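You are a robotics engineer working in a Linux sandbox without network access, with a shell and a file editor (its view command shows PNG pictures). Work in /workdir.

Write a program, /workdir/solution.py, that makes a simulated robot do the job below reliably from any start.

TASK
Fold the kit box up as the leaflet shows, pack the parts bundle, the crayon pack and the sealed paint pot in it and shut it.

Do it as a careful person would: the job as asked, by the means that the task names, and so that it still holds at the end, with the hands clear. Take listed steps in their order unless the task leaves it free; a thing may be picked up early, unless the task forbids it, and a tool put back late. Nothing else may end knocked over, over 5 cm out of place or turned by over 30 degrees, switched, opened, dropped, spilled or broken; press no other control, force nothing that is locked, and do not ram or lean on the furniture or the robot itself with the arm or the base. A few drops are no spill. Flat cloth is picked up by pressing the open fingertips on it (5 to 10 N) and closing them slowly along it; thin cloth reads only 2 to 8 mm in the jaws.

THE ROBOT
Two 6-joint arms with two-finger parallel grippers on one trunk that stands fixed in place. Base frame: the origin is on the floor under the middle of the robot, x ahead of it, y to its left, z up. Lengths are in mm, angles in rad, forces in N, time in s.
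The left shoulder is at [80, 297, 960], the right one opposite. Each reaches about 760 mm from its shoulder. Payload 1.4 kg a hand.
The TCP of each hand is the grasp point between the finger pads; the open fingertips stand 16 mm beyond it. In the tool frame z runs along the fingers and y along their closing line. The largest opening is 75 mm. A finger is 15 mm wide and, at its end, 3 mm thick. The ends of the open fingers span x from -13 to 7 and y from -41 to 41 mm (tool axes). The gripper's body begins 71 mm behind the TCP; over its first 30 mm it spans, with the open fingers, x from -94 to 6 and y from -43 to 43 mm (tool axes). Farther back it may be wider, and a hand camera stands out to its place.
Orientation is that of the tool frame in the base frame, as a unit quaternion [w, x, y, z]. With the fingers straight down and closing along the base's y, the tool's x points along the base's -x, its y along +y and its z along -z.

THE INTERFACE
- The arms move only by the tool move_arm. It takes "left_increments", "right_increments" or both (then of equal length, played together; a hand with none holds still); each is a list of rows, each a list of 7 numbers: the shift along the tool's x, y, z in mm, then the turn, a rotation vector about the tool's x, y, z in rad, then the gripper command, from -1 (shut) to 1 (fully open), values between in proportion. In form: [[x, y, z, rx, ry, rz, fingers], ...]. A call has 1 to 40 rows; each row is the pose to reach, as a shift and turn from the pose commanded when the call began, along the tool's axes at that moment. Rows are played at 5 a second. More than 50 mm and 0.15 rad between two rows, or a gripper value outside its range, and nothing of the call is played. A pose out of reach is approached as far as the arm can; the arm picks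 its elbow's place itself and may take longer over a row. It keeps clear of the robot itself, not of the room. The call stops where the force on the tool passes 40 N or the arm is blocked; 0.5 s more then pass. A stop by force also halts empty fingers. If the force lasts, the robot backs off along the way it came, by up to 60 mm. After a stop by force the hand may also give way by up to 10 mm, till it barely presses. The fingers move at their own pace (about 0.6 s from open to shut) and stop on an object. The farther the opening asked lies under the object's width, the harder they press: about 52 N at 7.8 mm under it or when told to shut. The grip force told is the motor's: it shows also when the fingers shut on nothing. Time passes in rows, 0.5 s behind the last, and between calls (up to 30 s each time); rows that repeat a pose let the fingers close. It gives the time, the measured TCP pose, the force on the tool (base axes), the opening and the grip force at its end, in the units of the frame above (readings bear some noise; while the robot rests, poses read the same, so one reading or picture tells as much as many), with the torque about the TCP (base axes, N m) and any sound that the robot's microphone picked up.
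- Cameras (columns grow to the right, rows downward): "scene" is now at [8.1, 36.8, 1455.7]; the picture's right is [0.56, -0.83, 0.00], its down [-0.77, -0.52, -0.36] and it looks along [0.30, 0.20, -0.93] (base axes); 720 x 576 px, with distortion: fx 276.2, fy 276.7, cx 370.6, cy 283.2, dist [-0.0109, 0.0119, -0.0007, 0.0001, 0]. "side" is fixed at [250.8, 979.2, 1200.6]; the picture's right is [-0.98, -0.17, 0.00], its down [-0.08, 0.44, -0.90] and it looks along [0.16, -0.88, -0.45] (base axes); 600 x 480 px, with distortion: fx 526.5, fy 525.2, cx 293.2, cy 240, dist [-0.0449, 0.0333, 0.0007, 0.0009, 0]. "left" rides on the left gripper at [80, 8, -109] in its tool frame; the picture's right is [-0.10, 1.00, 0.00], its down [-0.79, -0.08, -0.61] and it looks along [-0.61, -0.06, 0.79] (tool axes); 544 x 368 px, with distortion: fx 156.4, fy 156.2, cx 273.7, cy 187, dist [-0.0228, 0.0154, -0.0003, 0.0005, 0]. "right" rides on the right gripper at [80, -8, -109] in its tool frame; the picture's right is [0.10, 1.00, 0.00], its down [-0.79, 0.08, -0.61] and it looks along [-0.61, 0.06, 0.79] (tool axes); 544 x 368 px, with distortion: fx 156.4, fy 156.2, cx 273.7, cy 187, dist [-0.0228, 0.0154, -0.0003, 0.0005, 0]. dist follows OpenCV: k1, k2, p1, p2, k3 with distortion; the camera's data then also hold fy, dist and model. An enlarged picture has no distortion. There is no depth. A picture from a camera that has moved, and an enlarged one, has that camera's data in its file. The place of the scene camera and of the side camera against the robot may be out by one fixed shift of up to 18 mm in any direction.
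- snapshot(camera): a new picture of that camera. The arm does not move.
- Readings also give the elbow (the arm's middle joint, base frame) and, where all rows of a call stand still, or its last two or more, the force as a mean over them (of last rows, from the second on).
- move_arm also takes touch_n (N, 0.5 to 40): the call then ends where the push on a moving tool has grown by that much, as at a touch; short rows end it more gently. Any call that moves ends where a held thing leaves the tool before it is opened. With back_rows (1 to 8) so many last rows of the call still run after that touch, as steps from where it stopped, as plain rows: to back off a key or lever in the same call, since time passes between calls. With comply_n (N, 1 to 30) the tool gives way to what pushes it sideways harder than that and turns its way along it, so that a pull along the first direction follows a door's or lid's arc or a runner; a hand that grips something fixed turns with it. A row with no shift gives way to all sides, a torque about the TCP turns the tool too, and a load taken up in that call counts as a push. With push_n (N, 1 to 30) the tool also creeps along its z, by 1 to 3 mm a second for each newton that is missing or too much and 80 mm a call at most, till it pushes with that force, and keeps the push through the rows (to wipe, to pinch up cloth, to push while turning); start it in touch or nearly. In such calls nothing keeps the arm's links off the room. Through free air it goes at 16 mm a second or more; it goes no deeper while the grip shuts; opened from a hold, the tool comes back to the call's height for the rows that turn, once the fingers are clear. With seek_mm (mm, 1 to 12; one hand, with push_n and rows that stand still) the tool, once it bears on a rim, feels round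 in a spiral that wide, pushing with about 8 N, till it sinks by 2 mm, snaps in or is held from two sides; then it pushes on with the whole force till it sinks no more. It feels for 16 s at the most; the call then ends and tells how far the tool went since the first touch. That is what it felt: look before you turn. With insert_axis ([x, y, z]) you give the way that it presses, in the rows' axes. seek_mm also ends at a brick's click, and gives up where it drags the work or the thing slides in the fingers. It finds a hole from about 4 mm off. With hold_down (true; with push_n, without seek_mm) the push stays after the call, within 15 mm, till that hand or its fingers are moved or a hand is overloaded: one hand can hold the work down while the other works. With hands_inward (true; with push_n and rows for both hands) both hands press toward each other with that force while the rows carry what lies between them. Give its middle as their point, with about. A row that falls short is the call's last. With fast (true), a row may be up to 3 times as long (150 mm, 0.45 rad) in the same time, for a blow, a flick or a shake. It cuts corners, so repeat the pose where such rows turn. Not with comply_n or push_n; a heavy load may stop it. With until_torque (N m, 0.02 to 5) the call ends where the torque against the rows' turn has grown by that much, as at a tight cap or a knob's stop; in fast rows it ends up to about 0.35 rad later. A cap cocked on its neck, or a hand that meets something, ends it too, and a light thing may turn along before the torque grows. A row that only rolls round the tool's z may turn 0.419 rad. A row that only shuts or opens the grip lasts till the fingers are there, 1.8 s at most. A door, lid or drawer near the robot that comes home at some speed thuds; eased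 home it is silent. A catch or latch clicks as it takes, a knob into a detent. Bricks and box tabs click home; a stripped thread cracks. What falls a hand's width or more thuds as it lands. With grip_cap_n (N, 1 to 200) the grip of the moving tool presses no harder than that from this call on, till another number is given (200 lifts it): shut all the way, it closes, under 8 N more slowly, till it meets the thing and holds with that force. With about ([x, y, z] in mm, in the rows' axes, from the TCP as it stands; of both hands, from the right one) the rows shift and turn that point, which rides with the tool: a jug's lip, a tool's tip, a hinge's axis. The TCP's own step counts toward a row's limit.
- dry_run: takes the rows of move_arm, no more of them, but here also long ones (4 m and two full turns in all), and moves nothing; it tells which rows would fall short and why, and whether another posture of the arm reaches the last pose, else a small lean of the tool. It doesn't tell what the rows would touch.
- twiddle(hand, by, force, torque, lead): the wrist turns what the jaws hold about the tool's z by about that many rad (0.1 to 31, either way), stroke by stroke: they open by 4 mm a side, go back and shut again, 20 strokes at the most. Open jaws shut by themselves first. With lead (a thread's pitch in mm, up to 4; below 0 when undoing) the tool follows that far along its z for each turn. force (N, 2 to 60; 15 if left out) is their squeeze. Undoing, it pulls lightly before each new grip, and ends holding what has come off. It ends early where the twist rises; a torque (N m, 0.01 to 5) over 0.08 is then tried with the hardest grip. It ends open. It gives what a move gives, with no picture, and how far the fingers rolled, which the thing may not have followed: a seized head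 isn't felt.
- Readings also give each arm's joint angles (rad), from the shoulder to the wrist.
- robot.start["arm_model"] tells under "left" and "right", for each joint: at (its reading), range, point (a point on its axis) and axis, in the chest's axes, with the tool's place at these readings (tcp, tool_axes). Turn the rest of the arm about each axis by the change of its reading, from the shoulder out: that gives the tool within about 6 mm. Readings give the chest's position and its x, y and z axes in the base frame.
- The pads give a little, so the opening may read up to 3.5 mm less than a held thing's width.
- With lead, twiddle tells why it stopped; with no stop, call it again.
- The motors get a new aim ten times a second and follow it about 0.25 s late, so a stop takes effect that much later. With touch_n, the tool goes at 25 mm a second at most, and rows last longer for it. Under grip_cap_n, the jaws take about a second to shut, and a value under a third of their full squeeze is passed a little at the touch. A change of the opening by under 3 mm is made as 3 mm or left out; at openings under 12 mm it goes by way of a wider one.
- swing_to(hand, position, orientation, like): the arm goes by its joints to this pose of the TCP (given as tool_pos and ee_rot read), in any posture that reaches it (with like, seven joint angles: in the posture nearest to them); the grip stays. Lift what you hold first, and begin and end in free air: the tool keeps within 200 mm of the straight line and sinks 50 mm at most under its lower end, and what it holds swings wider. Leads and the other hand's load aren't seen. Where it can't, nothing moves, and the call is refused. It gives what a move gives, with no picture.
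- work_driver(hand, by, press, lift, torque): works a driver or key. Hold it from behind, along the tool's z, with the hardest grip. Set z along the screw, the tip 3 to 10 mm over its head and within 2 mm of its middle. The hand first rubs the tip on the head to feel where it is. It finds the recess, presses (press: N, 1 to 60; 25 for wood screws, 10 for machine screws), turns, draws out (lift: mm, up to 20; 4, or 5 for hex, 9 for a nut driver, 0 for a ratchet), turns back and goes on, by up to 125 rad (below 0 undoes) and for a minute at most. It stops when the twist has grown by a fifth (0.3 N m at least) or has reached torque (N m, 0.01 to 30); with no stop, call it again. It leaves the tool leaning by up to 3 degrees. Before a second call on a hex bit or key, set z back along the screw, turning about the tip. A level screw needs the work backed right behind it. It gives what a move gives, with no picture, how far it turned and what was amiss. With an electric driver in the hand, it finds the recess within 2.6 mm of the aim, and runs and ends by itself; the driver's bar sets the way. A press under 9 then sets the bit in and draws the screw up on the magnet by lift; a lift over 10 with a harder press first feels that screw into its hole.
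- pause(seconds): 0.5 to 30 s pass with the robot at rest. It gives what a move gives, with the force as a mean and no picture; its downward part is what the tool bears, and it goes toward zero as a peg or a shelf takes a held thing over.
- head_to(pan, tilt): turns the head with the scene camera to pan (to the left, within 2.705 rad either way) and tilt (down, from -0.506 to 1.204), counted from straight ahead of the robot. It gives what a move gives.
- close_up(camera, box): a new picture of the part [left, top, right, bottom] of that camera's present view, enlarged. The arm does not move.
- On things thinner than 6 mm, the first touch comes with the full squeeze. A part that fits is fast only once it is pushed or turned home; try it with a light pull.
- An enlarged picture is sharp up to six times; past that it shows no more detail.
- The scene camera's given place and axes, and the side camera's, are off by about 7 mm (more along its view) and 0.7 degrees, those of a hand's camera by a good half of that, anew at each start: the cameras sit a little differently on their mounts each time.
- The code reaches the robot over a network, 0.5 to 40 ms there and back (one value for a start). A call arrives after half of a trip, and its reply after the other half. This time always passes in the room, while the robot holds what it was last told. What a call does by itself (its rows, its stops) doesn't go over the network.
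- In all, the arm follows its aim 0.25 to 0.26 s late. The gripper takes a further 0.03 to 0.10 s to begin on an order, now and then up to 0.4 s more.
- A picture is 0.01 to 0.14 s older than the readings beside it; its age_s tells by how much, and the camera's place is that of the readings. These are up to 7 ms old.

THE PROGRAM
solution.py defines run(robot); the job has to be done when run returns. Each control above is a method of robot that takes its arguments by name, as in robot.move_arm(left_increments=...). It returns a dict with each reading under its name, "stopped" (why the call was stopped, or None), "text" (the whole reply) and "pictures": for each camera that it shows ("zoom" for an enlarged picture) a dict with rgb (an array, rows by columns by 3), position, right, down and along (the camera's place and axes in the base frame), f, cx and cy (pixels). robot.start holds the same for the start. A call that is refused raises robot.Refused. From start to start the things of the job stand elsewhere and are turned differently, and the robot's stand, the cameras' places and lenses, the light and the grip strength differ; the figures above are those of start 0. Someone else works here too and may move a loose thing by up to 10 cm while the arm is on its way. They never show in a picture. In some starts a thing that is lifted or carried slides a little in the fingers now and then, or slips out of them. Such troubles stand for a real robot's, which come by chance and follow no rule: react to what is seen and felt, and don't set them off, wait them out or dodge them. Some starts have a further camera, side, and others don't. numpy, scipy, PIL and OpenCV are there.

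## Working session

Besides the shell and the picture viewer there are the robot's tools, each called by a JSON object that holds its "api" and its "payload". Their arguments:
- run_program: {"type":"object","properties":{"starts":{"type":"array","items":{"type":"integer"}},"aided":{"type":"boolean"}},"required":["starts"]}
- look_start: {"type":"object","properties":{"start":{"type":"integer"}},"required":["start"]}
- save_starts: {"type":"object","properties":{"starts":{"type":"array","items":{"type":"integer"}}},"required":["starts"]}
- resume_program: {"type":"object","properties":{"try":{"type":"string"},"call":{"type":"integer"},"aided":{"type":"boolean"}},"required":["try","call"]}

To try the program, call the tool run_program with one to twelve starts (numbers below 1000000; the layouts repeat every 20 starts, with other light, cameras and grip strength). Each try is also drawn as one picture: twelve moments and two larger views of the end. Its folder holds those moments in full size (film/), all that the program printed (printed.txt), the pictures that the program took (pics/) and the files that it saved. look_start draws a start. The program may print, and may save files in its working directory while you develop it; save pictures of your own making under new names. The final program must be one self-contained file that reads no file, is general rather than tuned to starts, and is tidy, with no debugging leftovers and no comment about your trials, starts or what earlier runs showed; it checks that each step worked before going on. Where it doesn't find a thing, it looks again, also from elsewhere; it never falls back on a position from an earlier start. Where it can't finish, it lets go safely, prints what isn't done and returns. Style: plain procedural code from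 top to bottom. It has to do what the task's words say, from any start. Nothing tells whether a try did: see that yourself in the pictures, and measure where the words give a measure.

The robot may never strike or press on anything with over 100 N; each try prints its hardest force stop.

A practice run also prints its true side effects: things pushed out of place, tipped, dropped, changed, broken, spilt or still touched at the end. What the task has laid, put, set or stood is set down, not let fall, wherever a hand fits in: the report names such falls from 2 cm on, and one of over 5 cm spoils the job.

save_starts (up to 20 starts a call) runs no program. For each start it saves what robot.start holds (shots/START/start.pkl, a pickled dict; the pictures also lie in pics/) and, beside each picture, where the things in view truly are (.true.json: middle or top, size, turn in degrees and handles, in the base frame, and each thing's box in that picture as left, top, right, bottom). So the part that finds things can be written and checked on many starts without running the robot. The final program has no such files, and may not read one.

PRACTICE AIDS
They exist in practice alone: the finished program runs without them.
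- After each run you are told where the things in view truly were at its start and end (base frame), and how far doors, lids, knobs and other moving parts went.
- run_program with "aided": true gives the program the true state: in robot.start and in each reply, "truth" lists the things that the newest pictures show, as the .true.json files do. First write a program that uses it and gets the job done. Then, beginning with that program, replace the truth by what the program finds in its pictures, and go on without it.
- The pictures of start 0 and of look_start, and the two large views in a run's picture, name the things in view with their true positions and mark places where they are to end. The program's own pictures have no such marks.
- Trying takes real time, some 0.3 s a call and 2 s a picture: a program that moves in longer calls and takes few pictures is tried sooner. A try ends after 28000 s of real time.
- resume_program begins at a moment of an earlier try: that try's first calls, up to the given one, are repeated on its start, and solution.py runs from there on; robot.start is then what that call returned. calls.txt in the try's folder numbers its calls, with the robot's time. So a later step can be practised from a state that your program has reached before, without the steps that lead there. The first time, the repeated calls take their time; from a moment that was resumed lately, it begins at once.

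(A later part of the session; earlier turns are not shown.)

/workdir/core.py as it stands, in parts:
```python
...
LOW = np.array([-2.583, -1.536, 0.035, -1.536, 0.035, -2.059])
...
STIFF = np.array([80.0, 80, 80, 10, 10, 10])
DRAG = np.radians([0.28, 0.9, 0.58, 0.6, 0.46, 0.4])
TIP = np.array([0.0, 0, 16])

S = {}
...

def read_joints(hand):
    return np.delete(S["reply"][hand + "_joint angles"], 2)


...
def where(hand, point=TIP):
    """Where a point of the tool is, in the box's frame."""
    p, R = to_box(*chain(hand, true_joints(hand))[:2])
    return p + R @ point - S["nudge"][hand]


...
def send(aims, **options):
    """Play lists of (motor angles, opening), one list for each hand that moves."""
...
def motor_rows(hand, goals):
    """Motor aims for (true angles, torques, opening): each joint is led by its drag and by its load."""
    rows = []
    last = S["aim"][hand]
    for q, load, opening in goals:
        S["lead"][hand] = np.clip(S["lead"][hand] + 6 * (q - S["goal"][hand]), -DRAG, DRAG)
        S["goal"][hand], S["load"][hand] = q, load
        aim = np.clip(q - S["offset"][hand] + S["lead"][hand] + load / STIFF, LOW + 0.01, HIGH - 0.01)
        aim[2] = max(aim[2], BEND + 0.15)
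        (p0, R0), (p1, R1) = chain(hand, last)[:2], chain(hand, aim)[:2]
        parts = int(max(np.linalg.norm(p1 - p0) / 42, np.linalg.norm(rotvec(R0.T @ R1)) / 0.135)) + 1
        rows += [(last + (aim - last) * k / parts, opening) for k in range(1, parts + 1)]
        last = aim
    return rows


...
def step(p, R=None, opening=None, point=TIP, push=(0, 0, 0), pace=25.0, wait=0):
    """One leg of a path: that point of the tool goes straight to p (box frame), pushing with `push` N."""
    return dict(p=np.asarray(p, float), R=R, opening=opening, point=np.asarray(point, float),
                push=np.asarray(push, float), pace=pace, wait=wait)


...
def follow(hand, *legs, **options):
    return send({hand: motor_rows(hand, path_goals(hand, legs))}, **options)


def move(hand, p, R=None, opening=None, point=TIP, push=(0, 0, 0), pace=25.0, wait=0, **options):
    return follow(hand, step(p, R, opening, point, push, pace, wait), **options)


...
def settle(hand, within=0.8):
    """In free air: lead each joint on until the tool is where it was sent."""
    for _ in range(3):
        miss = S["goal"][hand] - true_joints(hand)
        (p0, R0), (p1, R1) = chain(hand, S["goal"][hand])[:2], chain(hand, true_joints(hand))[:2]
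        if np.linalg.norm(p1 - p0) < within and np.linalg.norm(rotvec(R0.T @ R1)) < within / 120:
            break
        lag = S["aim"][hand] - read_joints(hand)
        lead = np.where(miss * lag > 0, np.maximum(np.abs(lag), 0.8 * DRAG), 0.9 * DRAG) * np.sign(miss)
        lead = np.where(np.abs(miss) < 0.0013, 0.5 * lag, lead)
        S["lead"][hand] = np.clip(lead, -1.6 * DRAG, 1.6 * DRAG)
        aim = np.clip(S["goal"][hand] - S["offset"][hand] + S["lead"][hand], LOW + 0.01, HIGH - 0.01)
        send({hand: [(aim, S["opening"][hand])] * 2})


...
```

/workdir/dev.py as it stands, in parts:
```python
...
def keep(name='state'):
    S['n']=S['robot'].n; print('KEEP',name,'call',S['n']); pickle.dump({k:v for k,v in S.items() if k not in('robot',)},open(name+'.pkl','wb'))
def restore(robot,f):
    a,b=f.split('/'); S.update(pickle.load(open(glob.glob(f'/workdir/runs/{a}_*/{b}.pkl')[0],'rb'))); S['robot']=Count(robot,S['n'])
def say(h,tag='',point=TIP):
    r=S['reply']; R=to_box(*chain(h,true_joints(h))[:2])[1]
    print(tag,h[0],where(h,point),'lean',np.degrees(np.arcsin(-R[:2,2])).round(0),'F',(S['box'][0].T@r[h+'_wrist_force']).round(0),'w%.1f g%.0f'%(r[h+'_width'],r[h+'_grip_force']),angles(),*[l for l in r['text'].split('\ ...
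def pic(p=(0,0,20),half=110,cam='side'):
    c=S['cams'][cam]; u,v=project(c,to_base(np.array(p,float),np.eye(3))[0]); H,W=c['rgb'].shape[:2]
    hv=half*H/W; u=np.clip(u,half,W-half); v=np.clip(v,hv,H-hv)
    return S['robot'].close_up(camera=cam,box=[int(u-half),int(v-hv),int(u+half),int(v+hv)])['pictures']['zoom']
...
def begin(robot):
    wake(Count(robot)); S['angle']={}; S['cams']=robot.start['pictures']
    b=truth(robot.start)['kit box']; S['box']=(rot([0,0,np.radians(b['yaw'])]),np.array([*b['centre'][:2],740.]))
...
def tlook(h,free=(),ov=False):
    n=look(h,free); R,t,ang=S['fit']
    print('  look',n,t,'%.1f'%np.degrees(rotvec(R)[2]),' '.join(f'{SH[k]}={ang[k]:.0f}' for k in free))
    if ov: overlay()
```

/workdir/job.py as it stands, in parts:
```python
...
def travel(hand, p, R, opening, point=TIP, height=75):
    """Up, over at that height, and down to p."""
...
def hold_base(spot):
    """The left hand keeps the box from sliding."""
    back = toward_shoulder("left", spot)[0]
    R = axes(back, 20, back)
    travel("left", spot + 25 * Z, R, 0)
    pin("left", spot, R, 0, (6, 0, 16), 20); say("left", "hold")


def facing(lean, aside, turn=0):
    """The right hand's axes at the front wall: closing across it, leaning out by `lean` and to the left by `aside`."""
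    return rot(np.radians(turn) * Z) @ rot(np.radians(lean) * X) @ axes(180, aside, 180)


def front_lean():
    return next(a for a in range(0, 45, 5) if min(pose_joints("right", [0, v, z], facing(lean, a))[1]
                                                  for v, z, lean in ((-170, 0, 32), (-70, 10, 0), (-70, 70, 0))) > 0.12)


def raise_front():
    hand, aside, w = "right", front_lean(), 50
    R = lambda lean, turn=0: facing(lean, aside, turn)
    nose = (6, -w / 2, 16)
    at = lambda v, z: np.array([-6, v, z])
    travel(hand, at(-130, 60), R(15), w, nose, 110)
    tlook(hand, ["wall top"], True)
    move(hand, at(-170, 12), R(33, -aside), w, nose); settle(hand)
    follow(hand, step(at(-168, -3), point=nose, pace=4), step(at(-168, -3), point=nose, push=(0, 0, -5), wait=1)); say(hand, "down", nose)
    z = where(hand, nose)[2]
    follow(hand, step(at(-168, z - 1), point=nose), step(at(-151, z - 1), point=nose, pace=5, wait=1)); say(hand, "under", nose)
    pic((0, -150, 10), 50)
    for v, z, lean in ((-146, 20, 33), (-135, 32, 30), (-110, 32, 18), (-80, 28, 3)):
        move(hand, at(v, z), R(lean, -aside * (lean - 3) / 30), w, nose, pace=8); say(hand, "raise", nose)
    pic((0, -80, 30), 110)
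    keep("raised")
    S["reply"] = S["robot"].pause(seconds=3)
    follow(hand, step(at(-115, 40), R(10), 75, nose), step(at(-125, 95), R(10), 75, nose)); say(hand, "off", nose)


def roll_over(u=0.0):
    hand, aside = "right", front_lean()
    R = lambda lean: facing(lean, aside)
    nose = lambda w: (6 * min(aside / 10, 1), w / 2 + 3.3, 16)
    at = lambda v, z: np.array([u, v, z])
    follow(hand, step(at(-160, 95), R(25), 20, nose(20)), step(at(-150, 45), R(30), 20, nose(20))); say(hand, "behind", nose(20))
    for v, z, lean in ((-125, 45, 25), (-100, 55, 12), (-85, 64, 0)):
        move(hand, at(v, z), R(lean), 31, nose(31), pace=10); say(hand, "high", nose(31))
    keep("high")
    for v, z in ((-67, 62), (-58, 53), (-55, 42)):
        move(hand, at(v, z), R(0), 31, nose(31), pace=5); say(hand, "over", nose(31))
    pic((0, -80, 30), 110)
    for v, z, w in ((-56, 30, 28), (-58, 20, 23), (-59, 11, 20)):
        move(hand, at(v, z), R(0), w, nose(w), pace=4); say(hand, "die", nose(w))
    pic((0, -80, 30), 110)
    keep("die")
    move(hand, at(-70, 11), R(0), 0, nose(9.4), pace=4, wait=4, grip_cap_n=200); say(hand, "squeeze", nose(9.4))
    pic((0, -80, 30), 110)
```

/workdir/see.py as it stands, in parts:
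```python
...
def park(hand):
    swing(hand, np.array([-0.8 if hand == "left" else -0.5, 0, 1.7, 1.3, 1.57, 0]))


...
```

{"api": "resume_program", "payload": {"try": "034_start18", "call": 103, "aided": true}}

```text
start 18: the program ran to its end; ended at 224 s after 48 calls; force stops 0; side effects: kit box is still touched; picture: runs/037_start18/film.png
truly, at the start (base frame, mm): kit box middle [376.0, 122.0, 741.0], turned 35.0 degrees; parts bundle middle [658.0, -39.0, 755.0], turned -37.0 degrees; kit box inside top [375.0, 123.0, 743.0], turned 35.0 degrees; crayon pack middle [610.0, -103.0, 755.0], turned -37.0 degrees; sealed paint pot middle [563.0, -168.0, 759.0], turned -37.0 degrees; kit box left side middle [284.0, 57.0, 741.0], turned to 0.0 degrees (shut 90.0, open 0.0); kit box left front ear middle [342.0, -25.0, 741.0], turned to 0.0 degrees (shut 90.0, open 0.0); kit box back wall middle [319.0, 204.0, 741.0], turned to -0.0 degrees (shut 90.0, open 0.0); kit box left back ear middle [227.0, 139.0, 741.0], turned to 0.0 degrees (shut 90.0, open 0.0); kit box front wall middle [434.0, 40.0, 741.0], turned to -0.0 degrees (shut 90.0, open 0.0); kit box wall top middle [446.0, 22.0, 741.0], turned to 0.0 degrees (shut 90.0, open 0.0); kit box right side middle [468.0, 187.0, 741.0], turned to 0.0 degrees (shut 90.0, open 0.0); kit box inner wall middle [459.0, 4.0, 741.0], turned to 0.0 degrees (shut 90.0, open 0.0); kit box lid middle [264.0, 282.0, 741.0], turned to 0.0 degrees (shut 90.0, open 0.0); kit box right back ear middle [411.0, 268.0, 741.0], turned to 0.0 degrees (shut 90.0, open 0.0); kit box left lid wing middle [178.0, 225.0, 741.0], turned to 0.0 degrees (shut 90.0, open 0.0)
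truly, at the end (base frame, mm): kit box middle [378.0, 123.0, 741.0], turned 35.0 degrees; parts bundle middle [658.0, -39.0, 755.0], turned -37.0 degrees; kit box inside top [377.0, 125.0, 743.0], turned 35.0 degrees; crayon pack middle [610.0, -103.0, 755.0], turned -37.0 degrees; sealed paint pot middle [563.0, -168.0, 759.0], turned -37.0 degrees; kit box front wall middle [435.0, 41.0, 741.0], turned to -0.0 degrees (shut 90.0, open 0.0); kit box wall top middle [448.0, 23.0, 742.0], turned to 6.1 degrees (shut 90.0, open 0.0); kit box inner wall middle [460.0, 6.0, 744.0], turned to 0.0 degrees (shut 90.0, open 0.0); kit box back wall middle [320.0, 205.0, 741.0], turned to 0.1 degrees (shut 90.0, open 0.0); kit box left front ear middle [358.0, 9.0, 767.0], turned to 80.1 degrees (shut 90.0, open 0.0); kit box right front ear middle [495.0, 100.0, 767.0], turned to 69.3 degrees (shut 90.0, open 0.0); kit box right side middle [461.0, 182.0, 758.0], turned to 64.9 degrees (shut 90.0, open 0.0); kit box right back ear middle [404.0, 263.0, 758.0], turned to -1.3 degrees (shut 90.0, open 0.0); kit box left side middle [294.0, 65.0, 758.0], turned to 65.6 degrees (shut 90.0, open 0.0); kit box left back ear middle [237.0, 146.0, 758.0], turned to -0.4 degrees (shut 90.0, open 0.0); kit box lid middle [265.0, 283.0, 742.0], turned to -0.1 degrees (shut 90.0, open 0.0)
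truly, parts that move: kit box left side turns from 90 (shut) to 0 (open) degrees: 0 at the start, 0 to 65.6 on the way, 65.6 at the end; kit box left front ear turns from 90 (shut) to 0 (open) degrees: 0 at the start, 0 to 80.2 on the way, 80.1 at the end; kit box back wall turns from 90 (shut) to 0 (open) degrees: -0 at the start, -0 to 0.1 on the way, 0.1 at the end; kit box left back ear turns from 90 (shut) to 0 (open) degrees: 0 at the start, -0.4 to 0 on the way, -0.4 at the end; kit box front wall turns from 90 (shut) to 0 (open) degrees: -0 at the start, -0.4 to 10.1 on the way, -0 at the end; kit box wall top turns from 90 (shut) to 0 (open) degrees: 0 at the start, 0 to 20.1 on the way, 6.1 at the end; kit box right side turns from 90 (shut) to 0 (open) degrees: 0 at the start, 0 to 64.9 on the way, 64.9 at the end; kit box inner wall turns from 90 (shut) to 0 (open) degrees: 0 at the start, -1.3 to 13.9 on the way, 0 at the end
pin l [  -3.9 -114.6   -0.4] lean [ 1. -3.] F [-1.  3. 26.] w50.2 g0 LS=66 RS=65 LFE=80 RFE=70
squeeze l [  -4.  -115.1   -2.5] lean [ 1. -3.] F [ 0. -2. 26.] w42.2 g15  box 379,120,741 35 t0
12 l [  -5.5 -110.3   -1.9] lean [ 1. 11.] F [-1. -5. 22.] w41.8 g13 WT=10 IW=9
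24 l [  -5.8 -110.2   -0.7] lean [ 1. 23.] F [-1. -5. 17.] w40.7 g8 WT=17 IW=14
33 l [  -6.1 -112.1   -0.3] lean [ 1. 32.] F [-0. -3. 13.] w31.9 g0 WT=3 IW=-1 box 378,122,742 35 t0
up l [   0.5 -114.3   18.5] lean [ 0. 33.] F [ 1. -2. -3.] w32.7 g0  box 379,122,742 35 t0
hold l [20.2 36.4  2.9] lean [-10.  17.] F [ 3. -3. 15.] w0.0 g0  box 379,122,741 35 t0
KEEP hold call 120
  look 27 [-5.1  1.9 -0.1] 0.1 WT=17
down r [  -8.  -170.4   -4.8] lean [-22. -26.] F [ 3. -2.  9.] w49.8 g0 
under r [  -6.9 -167.5   -2.3] lean [-23. -24.] F [ 2. -6.  3.] w50.2 g0 
raise r [  -8.8 -155.5    7.8] lean [-22. -24.] F [ 1. -1. -4.] w50.2 g0 FW=4 WT=7 IW=1
raise r [  -8.  -152.7   19.3] lean [-21. -21.] F [ 8. -5. -4.] w50.2 g1 FW=8 WT=11 IW=4
raise r [  -8.  -148.6   23.1] lean [-17.  -9.] F [-12.  -6.   1.] w50.5 g3 WT=14 IW=6
raise r [  -7.3 -141.7   30.7] lean [-15.   8.] F [-2. -8.  3.] w50.5 g4 FW=10 WT=20 IW=11 box 378,123,741 35 t0
KEEP raised call 135
off r [  -9.5 -127.7   86. ] lean [-14. -10.] F [ 1.  1. -2.] w74.9 g0 FW=-0 WT=6 IW=0
KEEP front call 137
behind r [  -3.6 -152.8   38.4] lean [ -9. -29.] F [-9.  2.  1.] w19.8 g0 
high r [  -4.  -126.5   36.7] lean [ -9. -25.] F [ 8. -2. -1.] w30.8 g0 
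high r [  -3.4 -100.5   50.9] lean [ -9. -12.] F [11. -0. -2.] w30.8 g0 
high r [ -3.5 -86.   57. ] lean [-10.   0.] F [-8. -2. -1.] w30.8 g0 
KEEP high call 141
over r [ -2.8 -67.6  54.7] lean [-10.   0.] F [-10.  -2.  -1.] w30.8 g0 
over r [ -5.1 -59.7  44.3] lean [-9.  0.] F [-8. -3.  1.] w30.8 g0 
over r [ -6.2 -56.1  33.8] lean [-9.  0.] F [-4. -2.  1.] w30.8 g0 
die r [ -3.6 -56.8  23.2] lean [-10.   0.] F [ 1. -0.  2.] w27.7 g0 
die r [ -4.1 -59.4  13.5] lean [-9.  0.] F [1. 1. 2.] w22.4 g0 
die r [ -3.9 -60.3   5.3] lean [-10.   0.] F [-4. -1.  3.] w19.8 g0 
KEEP die call 149
squeeze r [ -3.5 -73.3   2.9] lean [-10.   0.] F [ 5.  1. -0.] w0.0 g45 
KEEP state call 151
```

```bash
cd /workdir; cat > solution.py <<'E'
import sys; sys.path.insert(0,'/workdir')
from job import *
def run(robot):
    begin(robot); log=[]
    for hand in HANDS:
        for q in ([0,0.2,1.9,1.0,1.57,0],[0,0.7,1.3,1.0,1.57,0],[0,1.1,0.7,0.6,1.57,0],[0,0.8,1.2,0.1,1.0,1.0]):
            q=np.array(q); q[0]=-0.15 if hand=='left' else 0.0
            q[1]-=0.25
            for s in (1,-1):
                send({hand:motor_rows(hand,[(S['goal'][hand]+(q+s*0.08-S['goal'][hand])*k/6,np.zeros(6),75) for k in range(1,7)])})
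                S['aim'][hand]; send({hand:[(q+s*0.04,75),(q,75),(q,75)]}); S['goal'][hand]=q
                log.append((hand,q,s,read_joints(hand)))
            print(hand,q.round(2),'bias',np.degrees((log[-1][3]+log[-2][3])/2-q).round(2).tolist(),'band',np.degrees((log[-2][3]-log[-1][3])/2).round(2).tolist())
        park(hand)
    pickle.dump(log,open('log.pkl','wb'))
E
```

```text
(no output)
```

{"api": "run_program", "payload": {"starts": [18,5], "aided": true}}

```text
start 18: the program crashed; ended at 6 s after 6 calls; force stops 0; side effects: none; picture: runs/038_start18/film.png
truly, at the start (base frame, mm): kit box middle [376.0, 122.0, 741.0], turned 35.0 degrees; parts bundle middle [658.0, -39.0, 755.0], turned -37.0 degrees; kit box inside top [375.0, 123.0, 743.0], turned 35.0 degrees; crayon pack middle [610.0, -103.0, 755.0], turned -37.0 degrees; sealed paint pot middle [563.0, -168.0, 759.0], turned -37.0 degrees; kit box left side middle [284.0, 57.0, 741.0], turned to 0.0 degrees (shut 90.0, open 0.0); kit box left front ear middle [342.0, -25.0, 741.0], turned to 0.0 degrees (shut 90.0, open 0.0); kit box back wall middle [319.0, 204.0, 741.0], turned to -0.0 degrees (shut 90.0, open 0.0); kit box left back ear middle [227.0, 139.0, 741.0], turned to 0.0 degrees (shut 90.0, open 0.0); kit box front wall middle [434.0, 40.0, 741.0], turned to -0.0 degrees (shut 90.0, open 0.0); kit box wall top middle [446.0, 22.0, 741.0], turned to 0.0 degrees (shut 90.0, open 0.0); kit box right side middle [468.0, 187.0, 741.0], turned to 0.0 degrees (shut 90.0, open 0.0); kit box inner wall middle [459.0, 4.0, 741.0], turned to 0.0 degrees (shut 90.0, open 0.0); kit box lid middle [264.0, 282.0, 741.0], turned to 0.0 degrees (shut 90.0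, open 0.0); kit box right back ear middle [411.0, 268.0, 741.0], turned to 0.0 degrees (shut 90.0, open 0.0); kit box left lid wing middle [178.0, 225.0, 741.0], turned to 0.0 degrees (shut 90.0, open 0.0)
truly, at the end (base frame, mm): kit box middle [376.0, 122.0, 741.0], turned 35.0 degrees; parts bundle middle [658.0, -39.0, 755.0], turned -37.0 degrees; kit box inside top [375.0, 123.0, 743.0], turned 35.0 degrees; crayon pack middle [610.0, -103.0, 755.0], turned -37.0 degrees; sealed paint pot middle [563.0, -168.0, 759.0], turned -37.0 degrees; kit box left front ear middle [342.0, -25.0, 741.0], turned to 0.0 degrees (shut 90.0, open 0.0); kit box left side middle [284.0, 57.0, 741.0], turned to 0.0 degrees (shut 90.0, open 0.0); kit box inner wall middle [459.0, 4.0, 741.0], turned to 0.0 degrees (shut 90.0, open 0.0); kit box wall top middle [446.0, 22.0, 741.0], turned to 0.0 degrees (shut 90.0, open 0.0); kit box front wall middle [434.0, 40.0, 741.0], turned to -0.0 degrees (shut 90.0, open 0.0); kit box right lid wing middle [347.0, 343.0, 741.0], turned to 0.0 degrees (shut 90.0, open 0.0); kit box right back ear middle [411.0, 268.0, 741.0], turned to 0.0 degrees (shut 90.0, open 0.0); kit box lid middle [264.0, 282.0, 741.0], turned to 0.0 degrees (shut 90.0, open 0.0); box leaflet middle [617.0, 320.0, 873.0], turned -56.0 degrees; kit box lid flap middle [212.0, 356.0, 741.0], turned to 0.0 degrees (shut 90.0, open 0.0); kit box back wall middle [319.0, 204.0, 741.0], turned to -0.0 degrees (shut 90.0, open 0.0)
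truly, parts that move: kit box left side turns from 90 (shut) to 0 (open) degrees: 0 at the start, 0 to 0 on the way, 0 at the end; kit box left front ear turns from 90 (shut) to 0 (open) degrees: 0 at the start, 0 to 0 on the way, 0 at the end; kit box back wall turns from 90 (shut) to 0 (open) degrees: -0 at the start, -0 to -0 on the way, -0 at the end; kit box left back ear turns from 90 (shut) to 0 (open) degrees: 0 at the start, 0 to 0 on the way, 0 at the end; kit box front wall turns from 90 (shut) to 0 (open) degrees: -0 at the start, -0 to -0 on the way, -0 at the end; kit box wall top turns from 90 (shut) to 0 (open) degrees: 0 at the start, 0 to 0 on the way, 0 at the end; kit box right side turns from 90 (shut) to 0 (open) degrees: 0 at the start, 0 to 0 on the way, 0 at the end; kit box inner wall turns from 90 (shut) to 0 (open) degrees: 0 at the start, 0 to 0 on the way, 0 at the end
Traceback (most recent call last):
  File "solution.py", line 11, in run
    S['aim'][hand]; send({hand:[(q+s*0.04,75),(q,75),(q,75)]}); S['goal'][hand]=q
                    ~~~~^^^^^^^^^^^^^^^^^^^^^^^^^^^^^^^^^^^^^^
  File "/workdir/core.py", line 134, in send
    reply = S["reply"] = S["robot"].move_arm(**call, **options)
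                         ~~~~~~~~~~~~~~~~~~~^^^^^^^^^^^^^^^^^^^
  File "/workdir/dev.py", line 22, in g
    s.n+=1; return f(**kw)
                   ~^^^^^^
Refused: row 1 steps farther than a row can; nothing moved

start 5: the program crashed; ended at 6 s after 6 calls; force stops 0; side effects: none; picture: runs/038_start5/film.png
truly, at the start (base frame, mm): kit box middle [300.0, 151.0, 741.0], turned 25.0 degrees; parts bundle middle [443.0, -64.0, 755.0], turned 108.0 degrees; kit box inside top [299.0, 152.0, 743.0], turned 25.0 degrees; crayon pack middle [519.0, -39.0, 755.0], turned 108.0 degrees; sealed paint pot middle [595.0, -15.0, 759.0], turned 108.0 degrees; kit box inner wall middle [361.0, 21.0, 741.0], turned to 0.0 degrees (shut 90.0, open 0.0); kit box left front ear middle [241.0, 12.0, 741.0], turned to 0.0 degrees (shut 90.0, open 0.0); kit box wall top middle [352.0, 40.0, 741.0], turned to 0.0 degrees (shut 90.0, open 0.0); kit box front wall middle [342.0, 60.0, 741.0], turned to -0.0 degrees (shut 90.0, open 0.0); kit box back wall middle [257.0, 242.0, 741.0], turned to -0.0 degrees (shut 90.0, open 0.0); goods board middle [519.0, -39.0, 743.0], turned 108.0 degrees; kit box left side middle [198.0, 103.0, 741.0], turned to 0.0 degrees (shut 90.0, open 0.0); kit box right side middle [402.0, 199.0, 741.0], turned to 0.0 degrees (shut 90.0, open 0.0); kit box left back ear middle [156.0, 193.0, 741.0], turned to 0.0 degrees (shut 90.0, open 0.0); kit box right back ear middle [359.0, 288.0, 741.0], turned to 0.0 degrees (shut 90.0, open 0.0); kit box right front ear middle [444.0, 107.0, 741.0], turned to 0.0 degrees (shut 90.0, open 0.0)
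truly, at the end (base frame, mm): kit box middle [300.0, 151.0, 741.0], turned 25.0 degrees; parts bundle middle [443.0, -64.0, 755.0], turned 108.0 degrees; kit box inside top [299.0, 152.0, 743.0], turned 25.0 degrees; crayon pack middle [519.0, -39.0, 755.0], turned 108.0 degrees; sealed paint pot middle [595.0, -15.0, 759.0], turned 108.0 degrees; box leaflet middle [465.0, 420.0, 873.0], turned -41.0 degrees; kit box inner wall middle [361.0, 21.0, 741.0], turned to 0.0 degrees (shut 90.0, open 0.0); kit box left front ear middle [241.0, 12.0, 741.0], turned to 0.0 degrees (shut 90.0, open 0.0); kit box wall top middle [352.0, 40.0, 741.0], turned to 0.0 degrees (shut 90.0, open 0.0); kit box front wall middle [342.0, 60.0, 741.0], turned to -0.0 degrees (shut 90.0, open 0.0); kit box right lid wing middle [310.0, 374.0, 741.0], turned to 0.0 degrees (shut 90.0, open 0.0); kit box right back ear middle [359.0, 288.0, 741.0], turned to 0.0 degrees (shut 90.0, open 0.0); goods board middle [519.0, -39.0, 743.0], turned 108.0 degrees; kit box left side middle [198.0, 103.0, 741.0], turned to 0.0 degrees (shut 90.0, open 0.0); kit box right front ear middle [444.0, 107.0, 741.0], turned to 0.0 degrees (shut 90.0, open 0.0); kit box lid middle [217.0, 328.0, 741.0], turned to 0.0 degrees (shut 90.0, open 0.0)
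truly, parts that move: kit box inner wall turns from 90 (shut) to 0 (open) degrees: 0 at the start, 0 to 0 on the way, 0 at the end; kit box left front ear turns from 90 (shut) to 0 (open) degrees: 0 at the start, 0 to 0 on the way, 0 at the end; kit box wall top turns from 90 (shut) to 0 (open) degrees: 0 at the start, 0 to 0 on the way, 0 at the end; kit box front wall turns from 90 (shut) to 0 (open) degrees: -0 at the start, -0 to -0 on the way, -0 at the end; kit box back wall turns from 90 (shut) to 0 (open) degrees: -0 at the start, -0 to -0 on the way, -0 at the end; kit box left side turns from 90 (shut) to 0 (open) degrees: 0 at the start, 0 to 0 on the way, 0 at the end; kit box right side turns from 90 (shut) to 0 (open) degrees: 0 at the start, 0 to 0 on the way, 0 at the end; kit box left back ear turns from 90 (shut) to 0 (open) degrees: 0 at the start, 0 to 0 on the way, 0 at the end
Traceback (most recent call last):
  File "solution.py", line 11, in run
    S['aim'][hand]; send({hand:[(q+s*0.04,75),(q,75),(q,75)]}); S['goal'][hand]=q
                    ~~~~^^^^^^^^^^^^^^^^^^^^^^^^^^^^^^^^^^^^^^
  File "/workdir/core.py", line 134, in send
    reply = S["reply"] = S["robot"].move_arm(**call, **options)
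                         ~~~~~~~~~~~~~~~~~~~^^^^^^^^^^^^^^^^^^^
  File "/workdir/dev.py", line 22, in g
    s.n+=1; return f(**kw)
                   ~^^^^^^
Refused: row 1 steps farther than a row can; nothing moved
```

```bash
cd /workdir; sed -i 's/\[(q+s\*0.04,75),(q,75),(q,75)\]/[(q+s*0.02*k,75) for k in (4,3,2,1,0,0)]/' solution.py
```

```text
(no output)
```

{"api": "run_program", "payload": {"starts": [18], "aided": true}}

```text
start 18: the program ran to its end; ended at 70 s after 36 calls; force stops 0; side effects: none; picture: runs/039_start18/film.png
truly, at the start (base frame, mm): kit box middle [376.0, 122.0, 741.0], turned 35.0 degrees; parts bundle middle [658.0, -39.0, 755.0], turned -37.0 degrees; kit box inside top [375.0, 123.0, 743.0], turned 35.0 degrees; crayon pack middle [610.0, -103.0, 755.0], turned -37.0 degrees; sealed paint pot middle [563.0, -168.0, 759.0], turned -37.0 degrees; kit box left side middle [284.0, 57.0, 741.0], turned to 0.0 degrees (shut 90.0, open 0.0); kit box left front ear middle [342.0, -25.0, 741.0], turned to 0.0 degrees (shut 90.0, open 0.0); kit box back wall middle [319.0, 204.0, 741.0], turned to -0.0 degrees (shut 90.0, open 0.0); kit box left back ear middle [227.0, 139.0, 741.0], turned to 0.0 degrees (shut 90.0, open 0.0); kit box front wall middle [434.0, 40.0, 741.0], turned to -0.0 degrees (shut 90.0, open 0.0); kit box wall top middle [446.0, 22.0, 741.0], turned to 0.0 degrees (shut 90.0, open 0.0); kit box right side middle [468.0, 187.0, 741.0], turned to 0.0 degrees (shut 90.0, open 0.0); kit box inner wall middle [459.0, 4.0, 741.0], turned to 0.0 degrees (shut 90.0, open 0.0); kit box lid middle [264.0, 282.0, 741.0], turned to 0.0 degrees (shut 90.0, open 0.0); kit box right back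 ear middle [411.0, 268.0, 741.0], turned to 0.0 degrees (shut 90.0, open 0.0); kit box left lid wing middle [178.0, 225.0, 741.0], turned to 0.0 degrees (shut 90.0, open 0.0)
truly, at the end (base frame, mm): kit box middle [376.0, 122.0, 741.0], turned 35.0 degrees; parts bundle middle [658.0, -39.0, 755.0], turned -37.0 degrees; kit box inside top [375.0, 123.0, 743.0], turned 35.0 degrees; crayon pack middle [610.0, -103.0, 755.0], turned -37.0 degrees; sealed paint pot middle [563.0, -168.0, 759.0], turned -37.0 degrees; kit box lid flap middle [212.0, 356.0, 741.0], turned to 0.0 degrees (shut 90.0, open 0.0); kit box right lid wing middle [347.0, 343.0, 741.0], turned to 0.0 degrees (shut 90.0, open 0.0); kit box lid middle [264.0, 282.0, 741.0], turned to 0.0 degrees (shut 90.0, open 0.0); kit box left lid wing middle [178.0, 225.0, 741.0], turned to 0.0 degrees (shut 90.0, open 0.0); kit box right back ear middle [411.0, 268.0, 741.0], turned to 0.0 degrees (shut 90.0, open 0.0); kit box back wall middle [319.0, 204.0, 741.0], turned to -0.0 degrees (shut 90.0, open 0.0); kit box left back ear middle [227.0, 139.0, 741.0], turned to 0.0 degrees (shut 90.0, open 0.0)
truly, parts that move: kit box left side turns from 90 (shut) to 0 (open) degrees: 0 at the start, 0 to 0 on the way, 0 at the end; kit box left front ear turns from 90 (shut) to 0 (open) degrees: 0 at the start, 0 to 0 on the way, 0 at the end; kit box back wall turns from 90 (shut) to 0 (open) degrees: -0 at the start, -0 to -0 on the way, -0 at the end; kit box left back ear turns from 90 (shut) to 0 (open) degrees: 0 at the start, 0 to 0 on the way, 0 at the end; kit box front wall turns from 90 (shut) to 0 (open) degrees: -0 at the start, -0 to -0 on the way, -0 at the end; kit box wall top turns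 from 90 (shut) to 0 (open) degrees: 0 at the start, 0 to 0 on the way, 0 at the end; kit box right side turns from 90 (shut) to 0 (open) degrees: 0 at the start, 0 to 0 on the way, 0 at the end; kit box inner wall turns from 90 (shut) to 0 (open) degrees: 0 at the start, 0 to 0 on the way, 0 at the end
left [-0.1 -0.1  1.9  1.   1.6  0. ] bias [0.14, 0.03, 0.09, -0.11, 0.09, 0.09] band [0.37, 0.54, 0.77, 0.4, 0.54, 0.49]
left [-0.1  0.5  1.3  1.   1.6  0. ] bias [-0.06, 0.03, 0.11, 0.0, 0.11, 0.0] band [0.23, 1.0, 0.4, 0.8, 0.46, 0.4]
left [-0.1  0.8  0.7  0.6  1.6  0. ] bias [-0.06, 0.34, 0.14, -0.09, 0.0, 0.06] band [0.17, 1.15, -0.66, 0.89, 0.34, 0.23]
left [-0.1  0.6  1.2  0.1  1.   1. ] bias [0.0, 0.03, 0.2, -0.06, -0.11, -0.09] band [0.29, 0.95, 0.66, 0.34, 0.4, 0.32]
right [ 0.  -0.1  1.9  1.   1.6  0. ] bias [-0.09, 0.06, 0.09, -0.03, -0.0, -0.17] band [0.49, 0.4, 0.77, 0.66, 0.74, 0.74]
right [0.  0.5 1.3 1.  1.6 0. ] bias [0.09, 0.2, 0.26, -0.09, 0.17, 0.2] band [0.09, 0.89, 0.43, 0.72, 0.4, 0.2]
right [0.  0.8 0.7 0.6 1.6 0. ] bias [0.09, 0.52, -0.23, 0.34, 0.0, 0.11] band [0.09, 1.2, -0.4, 0.8, 0.23, 0.4]
right [0.  0.6 1.2 0.1 1.  1. ] bias [0.0, 0.23, 0.14, -0.23, -0.14, -0.14] band [0.17, 1.15, 0.09, 0.92, 0.37, 0.43]
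```

```bash
cd /workdir; python3 - <<'E'
s=open('core.py').read()
s=s.replace('''DRAG = np.radians([0.28, 0.9, 0.58, 0.6, 0.46, 0.4])
''','')
s=s.replace('''def read_joints(hand):''','''def drag(q):
    """How far each joint trails its aim, and how far it sags."""
    out = np.clip(q[1], 0, 0.95)
    return (np.radians([0.26, 0.55 + 0.65 * out, 0.55, 0.65, 0.46, 0.4]),
            np.radians([0, 0.45 * out ** 2, 0.13, 0, 0, 0]))


def read_joints(hand):''')
s=s.replace('''        S["lead"][hand] = np.clip(S["lead"][hand] + 6 * (q - S["goal"][hand]), -DRAG, DRAG)''','''        band, sag = drag(q)
        S["lead"][hand] = np.clip(S["lead"][hand] + 6 * (q - S["goal"][hand]), -band, band)''')
s=s.replace('''S["lead"][hand] + load / STIFF, LOW''','''S["lead"][hand] - sag + load / STIFF, LOW''')
s=s.replace('''        lag = S["aim"][hand] - read_joints(hand)
        lead = np.where(miss * lag > 0, np.maximum(np.abs(lag), 0.8 * DRAG), 0.9 * DRAG) * np.sign(miss)''','''        band, sag = drag(S["goal"][hand])
        lag = S["aim"][hand] + sag - read_joints(hand)
        lead = np.where(miss * lag > 0, np.maximum(np.abs(lag), 0.8 * band), 0.9 * band) * np.sign(miss)''')
s=s.replace('''np.clip(lead, -1.6 * DRAG, 1.6 * DRAG)
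        aim = np.clip(S["goal"][hand] - S["offset"][hand] + S["lead"][hand], LOW''','''np.clip(lead, -1.6 * band, 1.6 * band)
        aim = np.clip(S["goal"][hand] - S["offset"][hand] + S["lead"][hand] - sag, LOW''')
assert 'DRAG' not in s
open('core.py','w').write(s)
s=open('job.py').read()
i=s.index('def raise_front'); j=s.index('def roll_over')
s=s[:i]+'''def lift_front():
    """The right hand's finger presses on the front strip's edge and takes it up by friction."""
    hand, aside, w = "right", front_lean(), 40
    R = facing(8, aside)
    nose = (6 * min(aside / 10, 1), -w / 2, 16)
    at = lambda v, z: np.array([0, v, z])
    travel(hand, at(-125, 60), R, w, nose, 110)
    tlook(hand, [], True)
    move(hand, at(-166, 10), R, w, nose); settle(hand)
    follow(hand, step(at(-166, -3), point=nose, pace=4), step(at(-166, -3), point=nose, push=(0, 0, -5), wait=1)); say(hand, "down", nose)
    z = where(hand, nose)[2]
    move(hand, at(-160, z), point=nose, push=(0, 9, -3), pace=5, wait=1); say(hand, "press", nose)
    for angle in (6, 15, 28, 42):
        c, s = np.cos(np.radians(angle)), np.sin(np.radians(angle))
        move(hand, at(-81.5 - 78.5 * c, z + 78.5 * s), point=nose, push=(0, 6 * c + 2 * s, 2 * c - 6 * s), pace=5, wait=4 * (angle == 42))
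        say(hand, "lift", nose)
    pic((0, -120, 20), 70)
    keep("lifted")
    follow(hand, step(at(-145, z + 50), point=nose, pace=8), step(at(-170, 45), point=nose)); say(hand, "off", nose)
    follow(hand, step(at(-205, 60), facing(30, aside), w, nose))


'''+s[j:]
i=s.index('    follow(hand, step(at(-160, 95)'); j=s.index('    keep("high")')
s=s[:i]+'''    follow(hand, step(at(-175, 40), R(30), 0, nose(0)), step(at(-172, 9), R(30), 0, nose(0), pace=12)); settle(hand); say(hand, "behind", nose(0))
    for v, z, lean, w in ((-152, 10, 30, 0), (-138, 25, 30, 0), (-115, 30, 22, 0), (-84, 30, 5, 0), (-83, 64, 0, 31)):
        move(hand, at(v, z), R(lean), w, nose(w), pace=8); say(hand, "high", nose(w))
'''+s[j:]
open('job.py','w').write(s)
E
cat > solution.py <<'E'
import sys; sys.path.insert(0,'/workdir')
from job import *
def run(robot):
    restore(robot,'034/strip'); hand='left'
    hold_base(np.array([20,40,CARD])); keep('hold')
    lift_front(); keep('front')
    roll_over()
    keep()
E
```

```text
(no output)
```

{"api": "resume_program", "payload": {"try": "034_start18", "call": 103, "aided": true}}

```text
start 18: the program ran to its end; ended at 215 s after 43 calls; force stops 0; side effects: kit box is still touched; picture: runs/040_start18/film.png
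truly, at the start (base frame, mm): kit box middle [376.0, 122.0, 741.0], turned 35.0 degrees; parts bundle middle [658.0, -39.0, 755.0], turned -37.0 degrees; kit box inside top [375.0, 123.0, 743.0], turned 35.0 degrees; crayon pack middle [610.0, -103.0, 755.0], turned -37.0 degrees; sealed paint pot middle [563.0, -168.0, 759.0], turned -37.0 degrees; kit box left side middle [284.0, 57.0, 741.0], turned to 0.0 degrees (shut 90.0, open 0.0); kit box left front ear middle [342.0, -25.0, 741.0], turned to 0.0 degrees (shut 90.0, open 0.0); kit box back wall middle [319.0, 204.0, 741.0], turned to -0.0 degrees (shut 90.0, open 0.0); kit box left back ear middle [227.0, 139.0, 741.0], turned to 0.0 degrees (shut 90.0, open 0.0); kit box front wall middle [434.0, 40.0, 741.0], turned to -0.0 degrees (shut 90.0, open 0.0); kit box wall top middle [446.0, 22.0, 741.0], turned to 0.0 degrees (shut 90.0, open 0.0); kit box right side middle [468.0, 187.0, 741.0], turned to 0.0 degrees (shut 90.0, open 0.0); kit box inner wall middle [459.0, 4.0, 741.0], turned to 0.0 degrees (shut 90.0, open 0.0); kit box lid middle [264.0, 282.0, 741.0], turned to 0.0 degrees (shut 90.0, open 0.0); kit box right back ear middle [411.0, 268.0, 741.0], turned to 0.0 degrees (shut 90.0, open 0.0); kit box left lid wing middle [178.0, 225.0, 741.0], turned to 0.0 degrees (shut 90.0, open 0.0)
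truly, at the end (base frame, mm): kit box middle [377.0, 123.0, 741.0], turned 35.0 degrees; parts bundle middle [658.0, -39.0, 755.0], turned -37.0 degrees; kit box inside top [376.0, 124.0, 743.0], turned 35.0 degrees; crayon pack middle [610.0, -103.0, 755.0], turned -37.0 degrees; sealed paint pot middle [563.0, -168.0, 759.0], turned -37.0 degrees; kit box front wall middle [435.0, 41.0, 742.0], turned to -0.0 degrees (shut 90.0, open 0.0); kit box wall top middle [448.0, 23.0, 742.0], turned to -0.0 degrees (shut 90.0, open 0.0); kit box inner wall middle [460.0, 6.0, 742.0], turned to -0.0 degrees (shut 90.0, open 0.0); kit box back wall middle [319.0, 205.0, 741.0], turned to 0.1 degrees (shut 90.0, open 0.0); kit box left front ear middle [358.0, 9.0, 767.0], turned to 80.2 degrees (shut 90.0, open 0.0); kit box right front ear middle [494.0, 100.0, 767.0], turned to 69.4 degrees (shut 90.0, open 0.0); kit box right side middle [460.0, 182.0, 758.0], turned to 64.9 degrees (shut 90.0, open 0.0); kit box right back ear middle [403.0, 263.0, 758.0], turned to -1.3 degrees (shut 90.0, open 0.0); kit box left side middle [294.0, 64.0, 758.0], turned to 65.6 degrees (shut 90.0, open 0.0); kit box left back ear middle [237.0, 146.0, 758.0], turned to -0.4 degrees (shut 90.0, open 0.0); kit box lid middle [264.0, 282.0, 742.0], turned to -0.1 degrees (shut 90.0, open 0.0)
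truly, parts that move: kit box left side turns from 90 (shut) to 0 (open) degrees: 0 at the start, 0 to 65.6 on the way, 65.6 at the end; kit box left front ear turns from 90 (shut) to 0 (open) degrees: 0 at the start, 0 to 80.2 on the way, 80.2 at the end; kit box back wall turns from 90 (shut) to 0 (open) degrees: -0 at the start, -0 to 0.1 on the way, 0.1 at the end; kit box left back ear turns from 90 (shut) to 0 (open) degrees: 0 at the start, -0.4 to 0 on the way, -0.4 at the end; kit box front wall turns from 90 (shut) to 0 (open) degrees: -0 at the start, -0 to 13 on the way, -0 at the end; kit box wall top turns from 90 (shut) to 0 (open) degrees: 0 at the start, 0 to 8.5 on the way, -0 at the end; kit box right side turns from 90 (shut) to 0 (open) degrees: 0 at the start, 0 to 64.9 on the way, 64.9 at the end; kit box inner wall turns from 90 (shut) to 0 (open) degrees: 0 at the start, 0 to 7.1 on the way, -0 at the end
hold l [19.2 38.6  3.1] lean [-9. 16.] F [ 2. -2. 11.] w0.0 g39 LS=66 RS=65 LFE=80 RFE=70 box 378,122,741 35 t0
KEEP hold call 111
  look 38 [-5.8  3.9 -0.1] 0.7 
down r [  -2.8 -166.4   -4.5] lean [-15.  -8.] F [ 5.  0. 10.] w39.9 g0 
press r [  -1.6 -159.9   -3.2] lean [-15.  -8.] F [ 2. -8.  9.] w40.7 g3 
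lift r [  -0.4 -154.8    1.6] lean [-15.  -9.] F [-0. -4. -5.] w40.3 g2  box 377,123,741 35 t0
lift r [  -0.8 -153.6   12.5] lean [-15.  -8.] F [ 1. -6. -3.] w40.3 g2 FW=7 WT=4 IW=3
lift r [  -0.8 -148.7   27.3] lean [-15.  -8.] F [ 6. -6. -4.] w40.7 g3 FW=13 WT=8 IW=7
lift r [  -8.7 -105.6   40. ] lean [-13. -13.] F [-0.  0. -2.] w39.9 g0 FW=-0 WT=-0 IW=-0
KEEP lifted call 125
off r [  -2.6 -172.2   39.2] lean [-14.  -8.] F [-9.  1.  0.] w39.9 g0 
KEEP front call 127
behind r [  -2.3 -170.7    2.6] lean [-10. -30.] F [ 0. -0.  2.] w0.0 g45 
high r [  -2.6 -153.7    5.8] lean [-10. -29.] F [10. -4. -2.] w0.0 g44 
high r [  -1.1 -138.7   21.4] lean [-10. -29.] F [16. -5. -2.] w0.0 g45 
high r [  -2.  -115.6   25.2] lean [-10. -21.] F [-9.  1. -1.] w0.0 g44 
high r [ -1.5 -85.2  26.7] lean [-10.  -5.] F [-7. -1.  0.] w0.0 g45 
high r [ -0.3 -84.3  64.9] lean [-11.   0.] F [17.  2.  0.] w31.2 g0 
KEEP high call 136
over r [ -3.8 -68.3  56.2] lean [-10.   0.] F [-8. -2. -0.] w31.2 g0 
over r [ -2.7 -60.2  47.5] lean [-10.   0.] F [7. 1. 2.] w31.2 g0 
over r [ -2.6 -56.3  37.4] lean [-10.   0.] F [ 1. -1.  2.] w31.2 g0 
die r [ -2.7 -56.8  24.7] lean [-10.   0.] F [-2. -1.  2.] w28.1 g0 
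die r [ -5.1 -59.3  12.3] lean [-9.  0.] F [-1. -0.  1.] w23.2 g0 
die r [ -3.  -59.4   5.6] lean [-10.   0.] F [-4.  0.  1.] w20.1 g0 
KEEP die call 144
squeeze r [ -3.  -71.7   2.9] lean [-10.   0.] F [-1.  1. -2.] w0.0 g44 
KEEP state call 146
```

```bash
cd /workdir; python3 - <<'E'
s=open('job.py').read()
i=s.index('    for angle in (6, 15, 28, 42):'); j=s.index('    pic((0, -120, 20), 70)')
s=s[:i]+'''    keep("pressed")
    for angles in ((10, 22, 34), (46,)):
        follow(hand, *[step(at(-81.5 - 77 * c, z + 77 * s), point=nose, push=(0, 9 * c + 2 * s, 2 * c - 9 * s), pace=9)
                       for c, s, _ in map(heading, angles)])
        say(hand, "lift", nose)
    S["reply"] = S["robot"].pause(seconds=1); say(hand, "held", nose)
'''+s[j:]
s=s.replace('push=(0, 9, -3), pace=5, wait=1)','push=(0, 11, -3), pace=8)')
s=s.replace('R = facing(8, aside)','R = facing(2, aside)')
open('job.py','w').write(s)
E
cat > solution.py <<'E'
import sys; sys.path.insert(0,'/workdir')
from job import *
def run(robot):
    restore(robot,'040/hold')
    lift_front(); keep('front')
E
```

```text
(no output)
```

{"api": "resume_program", "payload": {"try": "040_start18", "call": 111, "aided": true}}

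```text
start 18: the program ran to its end; ended at 192 s after 15 calls; force stops 0; side effects: kit box is still touched; picture: runs/041_start18/film.png
truly, at the start (base frame, mm): kit box middle [376.0, 122.0, 741.0], turned 35.0 degrees; parts bundle middle [658.0, -39.0, 755.0], turned -37.0 degrees; kit box inside top [375.0, 123.0, 743.0], turned 35.0 degrees; crayon pack middle [610.0, -103.0, 755.0], turned -37.0 degrees; sealed paint pot middle [563.0, -168.0, 759.0], turned -37.0 degrees; kit box left side middle [284.0, 57.0, 741.0], turned to 0.0 degrees (shut 90.0, open 0.0); kit box left front ear middle [342.0, -25.0, 741.0], turned to 0.0 degrees (shut 90.0, open 0.0); kit box back wall middle [319.0, 204.0, 741.0], turned to -0.0 degrees (shut 90.0, open 0.0); kit box left back ear middle [227.0, 139.0, 741.0], turned to 0.0 degrees (shut 90.0, open 0.0); kit box front wall middle [434.0, 40.0, 741.0], turned to -0.0 degrees (shut 90.0, open 0.0); kit box wall top middle [446.0, 22.0, 741.0], turned to 0.0 degrees (shut 90.0, open 0.0); kit box right side middle [468.0, 187.0, 741.0], turned to 0.0 degrees (shut 90.0, open 0.0); kit box inner wall middle [459.0, 4.0, 741.0], turned to 0.0 degrees (shut 90.0, open 0.0); kit box lid middle [264.0, 282.0, 741.0], turned to 0.0 degrees (shut 90.0, open 0.0); kit box right back ear middle [411.0, 268.0, 741.0], turned to 0.0 degrees (shut 90.0, open 0.0); kit box left lid wing middle [178.0, 225.0, 741.0], turned to 0.0 degrees (shut 90.0, open 0.0)
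truly, at the end (base frame, mm): kit box middle [372.0, 127.0, 741.0], turned 34.0 degrees; parts bundle middle [658.0, -39.0, 755.0], turned -37.0 degrees; kit box inside top [371.0, 129.0, 743.0], turned 34.0 degrees; crayon pack middle [610.0, -103.0, 755.0], turned -37.0 degrees; sealed paint pot middle [563.0, -168.0, 759.0], turned -37.0 degrees; kit box back wall middle [316.0, 210.0, 741.0], turned to 0.1 degrees (shut 90.0, open 0.0); kit box right side middle [457.0, 184.0, 758.0], turned to 64.9 degrees (shut 90.0, open 0.0); kit box right back ear middle [401.0, 267.0, 758.0], turned to -1.3 degrees (shut 90.0, open 0.0); kit box inner wall middle [453.0, 8.0, 742.0], turned to -0.3 degrees (shut 90.0, open 0.0); kit box wall top middle [441.0, 26.0, 742.0], turned to -0.2 degrees (shut 90.0, open 0.0); kit box left side middle [288.0, 70.0, 758.0], turned to 65.6 degrees (shut 90.0, open 0.0); kit box right front ear middle [489.0, 102.0, 767.0], turned to 69.4 degrees (shut 90.0, open 0.0); kit box front wall middle [429.0, 44.0, 742.0], turned to 0.3 degrees (shut 90.0, open 0.0); kit box left back ear middle [232.0, 152.0, 758.0], turned to -0.4 degrees (shut 90.0, open 0.0); goods board middle [610.0, -103.0, 743.0], turned -37.0 degrees; kit box left front ear middle [351.0, 14.0, 767.0], turned to 80.2 degrees (shut 90.0, open 0.0)
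truly, parts that move: kit box left side turns from 90 (shut) to 0 (open) degrees: 0 at the start, 0 to 65.6 on the way, 65.6 at the end; kit box left front ear turns from 90 (shut) to 0 (open) degrees: 0 at the start, 0 to 80.2 on the way, 80.2 at the end; kit box back wall turns from 90 (shut) to 0 (open) degrees: -0 at the start, -0 to 0.1 on the way, 0.1 at the end; kit box left back ear turns from 90 (shut) to 0 (open) degrees: 0 at the start, -0.4 to 0 on the way, -0.4 at the end; kit box front wall turns from 90 (shut) to 0 (open) degrees: -0 at the start, -0 to 12.9 on the way, 0.3 at the end; kit box wall top turns from 90 (shut) to 0 (open) degrees: 0 at the start, -0.2 to 9.9 on the way, -0.2 at the end; kit box right side turns from 90 (shut) to 0 (open) degrees: 0 at the start, 0 to 64.9 on the way, 64.9 at the end; kit box inner wall turns from 90 (shut) to 0 (open) degrees: 0 at the start, -0.3 to 8.4 on the way, -0.3 at the end
  look 34 [-3.8  1.6  0. ] 0.0 
down r [  -2.7 -165.3   -3.8] lean [-15.  -2.] F [-3. -1.  9.] w39.9 g0 
press r [  -0.6 -150.5   -2.5] lean [-15.  -4.] F [ 6. -9.  7.] w40.7 g4 
KEEP pressed call 120
lift r [  -5.  -139.2   28.4] lean [-14.  -3.] F [ 1. -7. -1.] w40.7 g4 FW=13 WT=10 IW=8 box 373,127,741 34 t0
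lift r [-14.8 -85.7  33.6] lean [-12.  -9.] F [-8. -1. -1.] w39.9 g0 FW=0 WT=-0 IW=-0 box 372,127,741 34 t0
held r [-14.4 -85.5  34.2] lean [-12.  -9.] F [-2.  0. -3.] w39.9 g0 
KEEP lifted call 124
off r [  -1.5 -172.3   39.9] lean [-15.  -2.] F [ 4.  0. -3.] w39.9 g0 
KEEP front call 126
```

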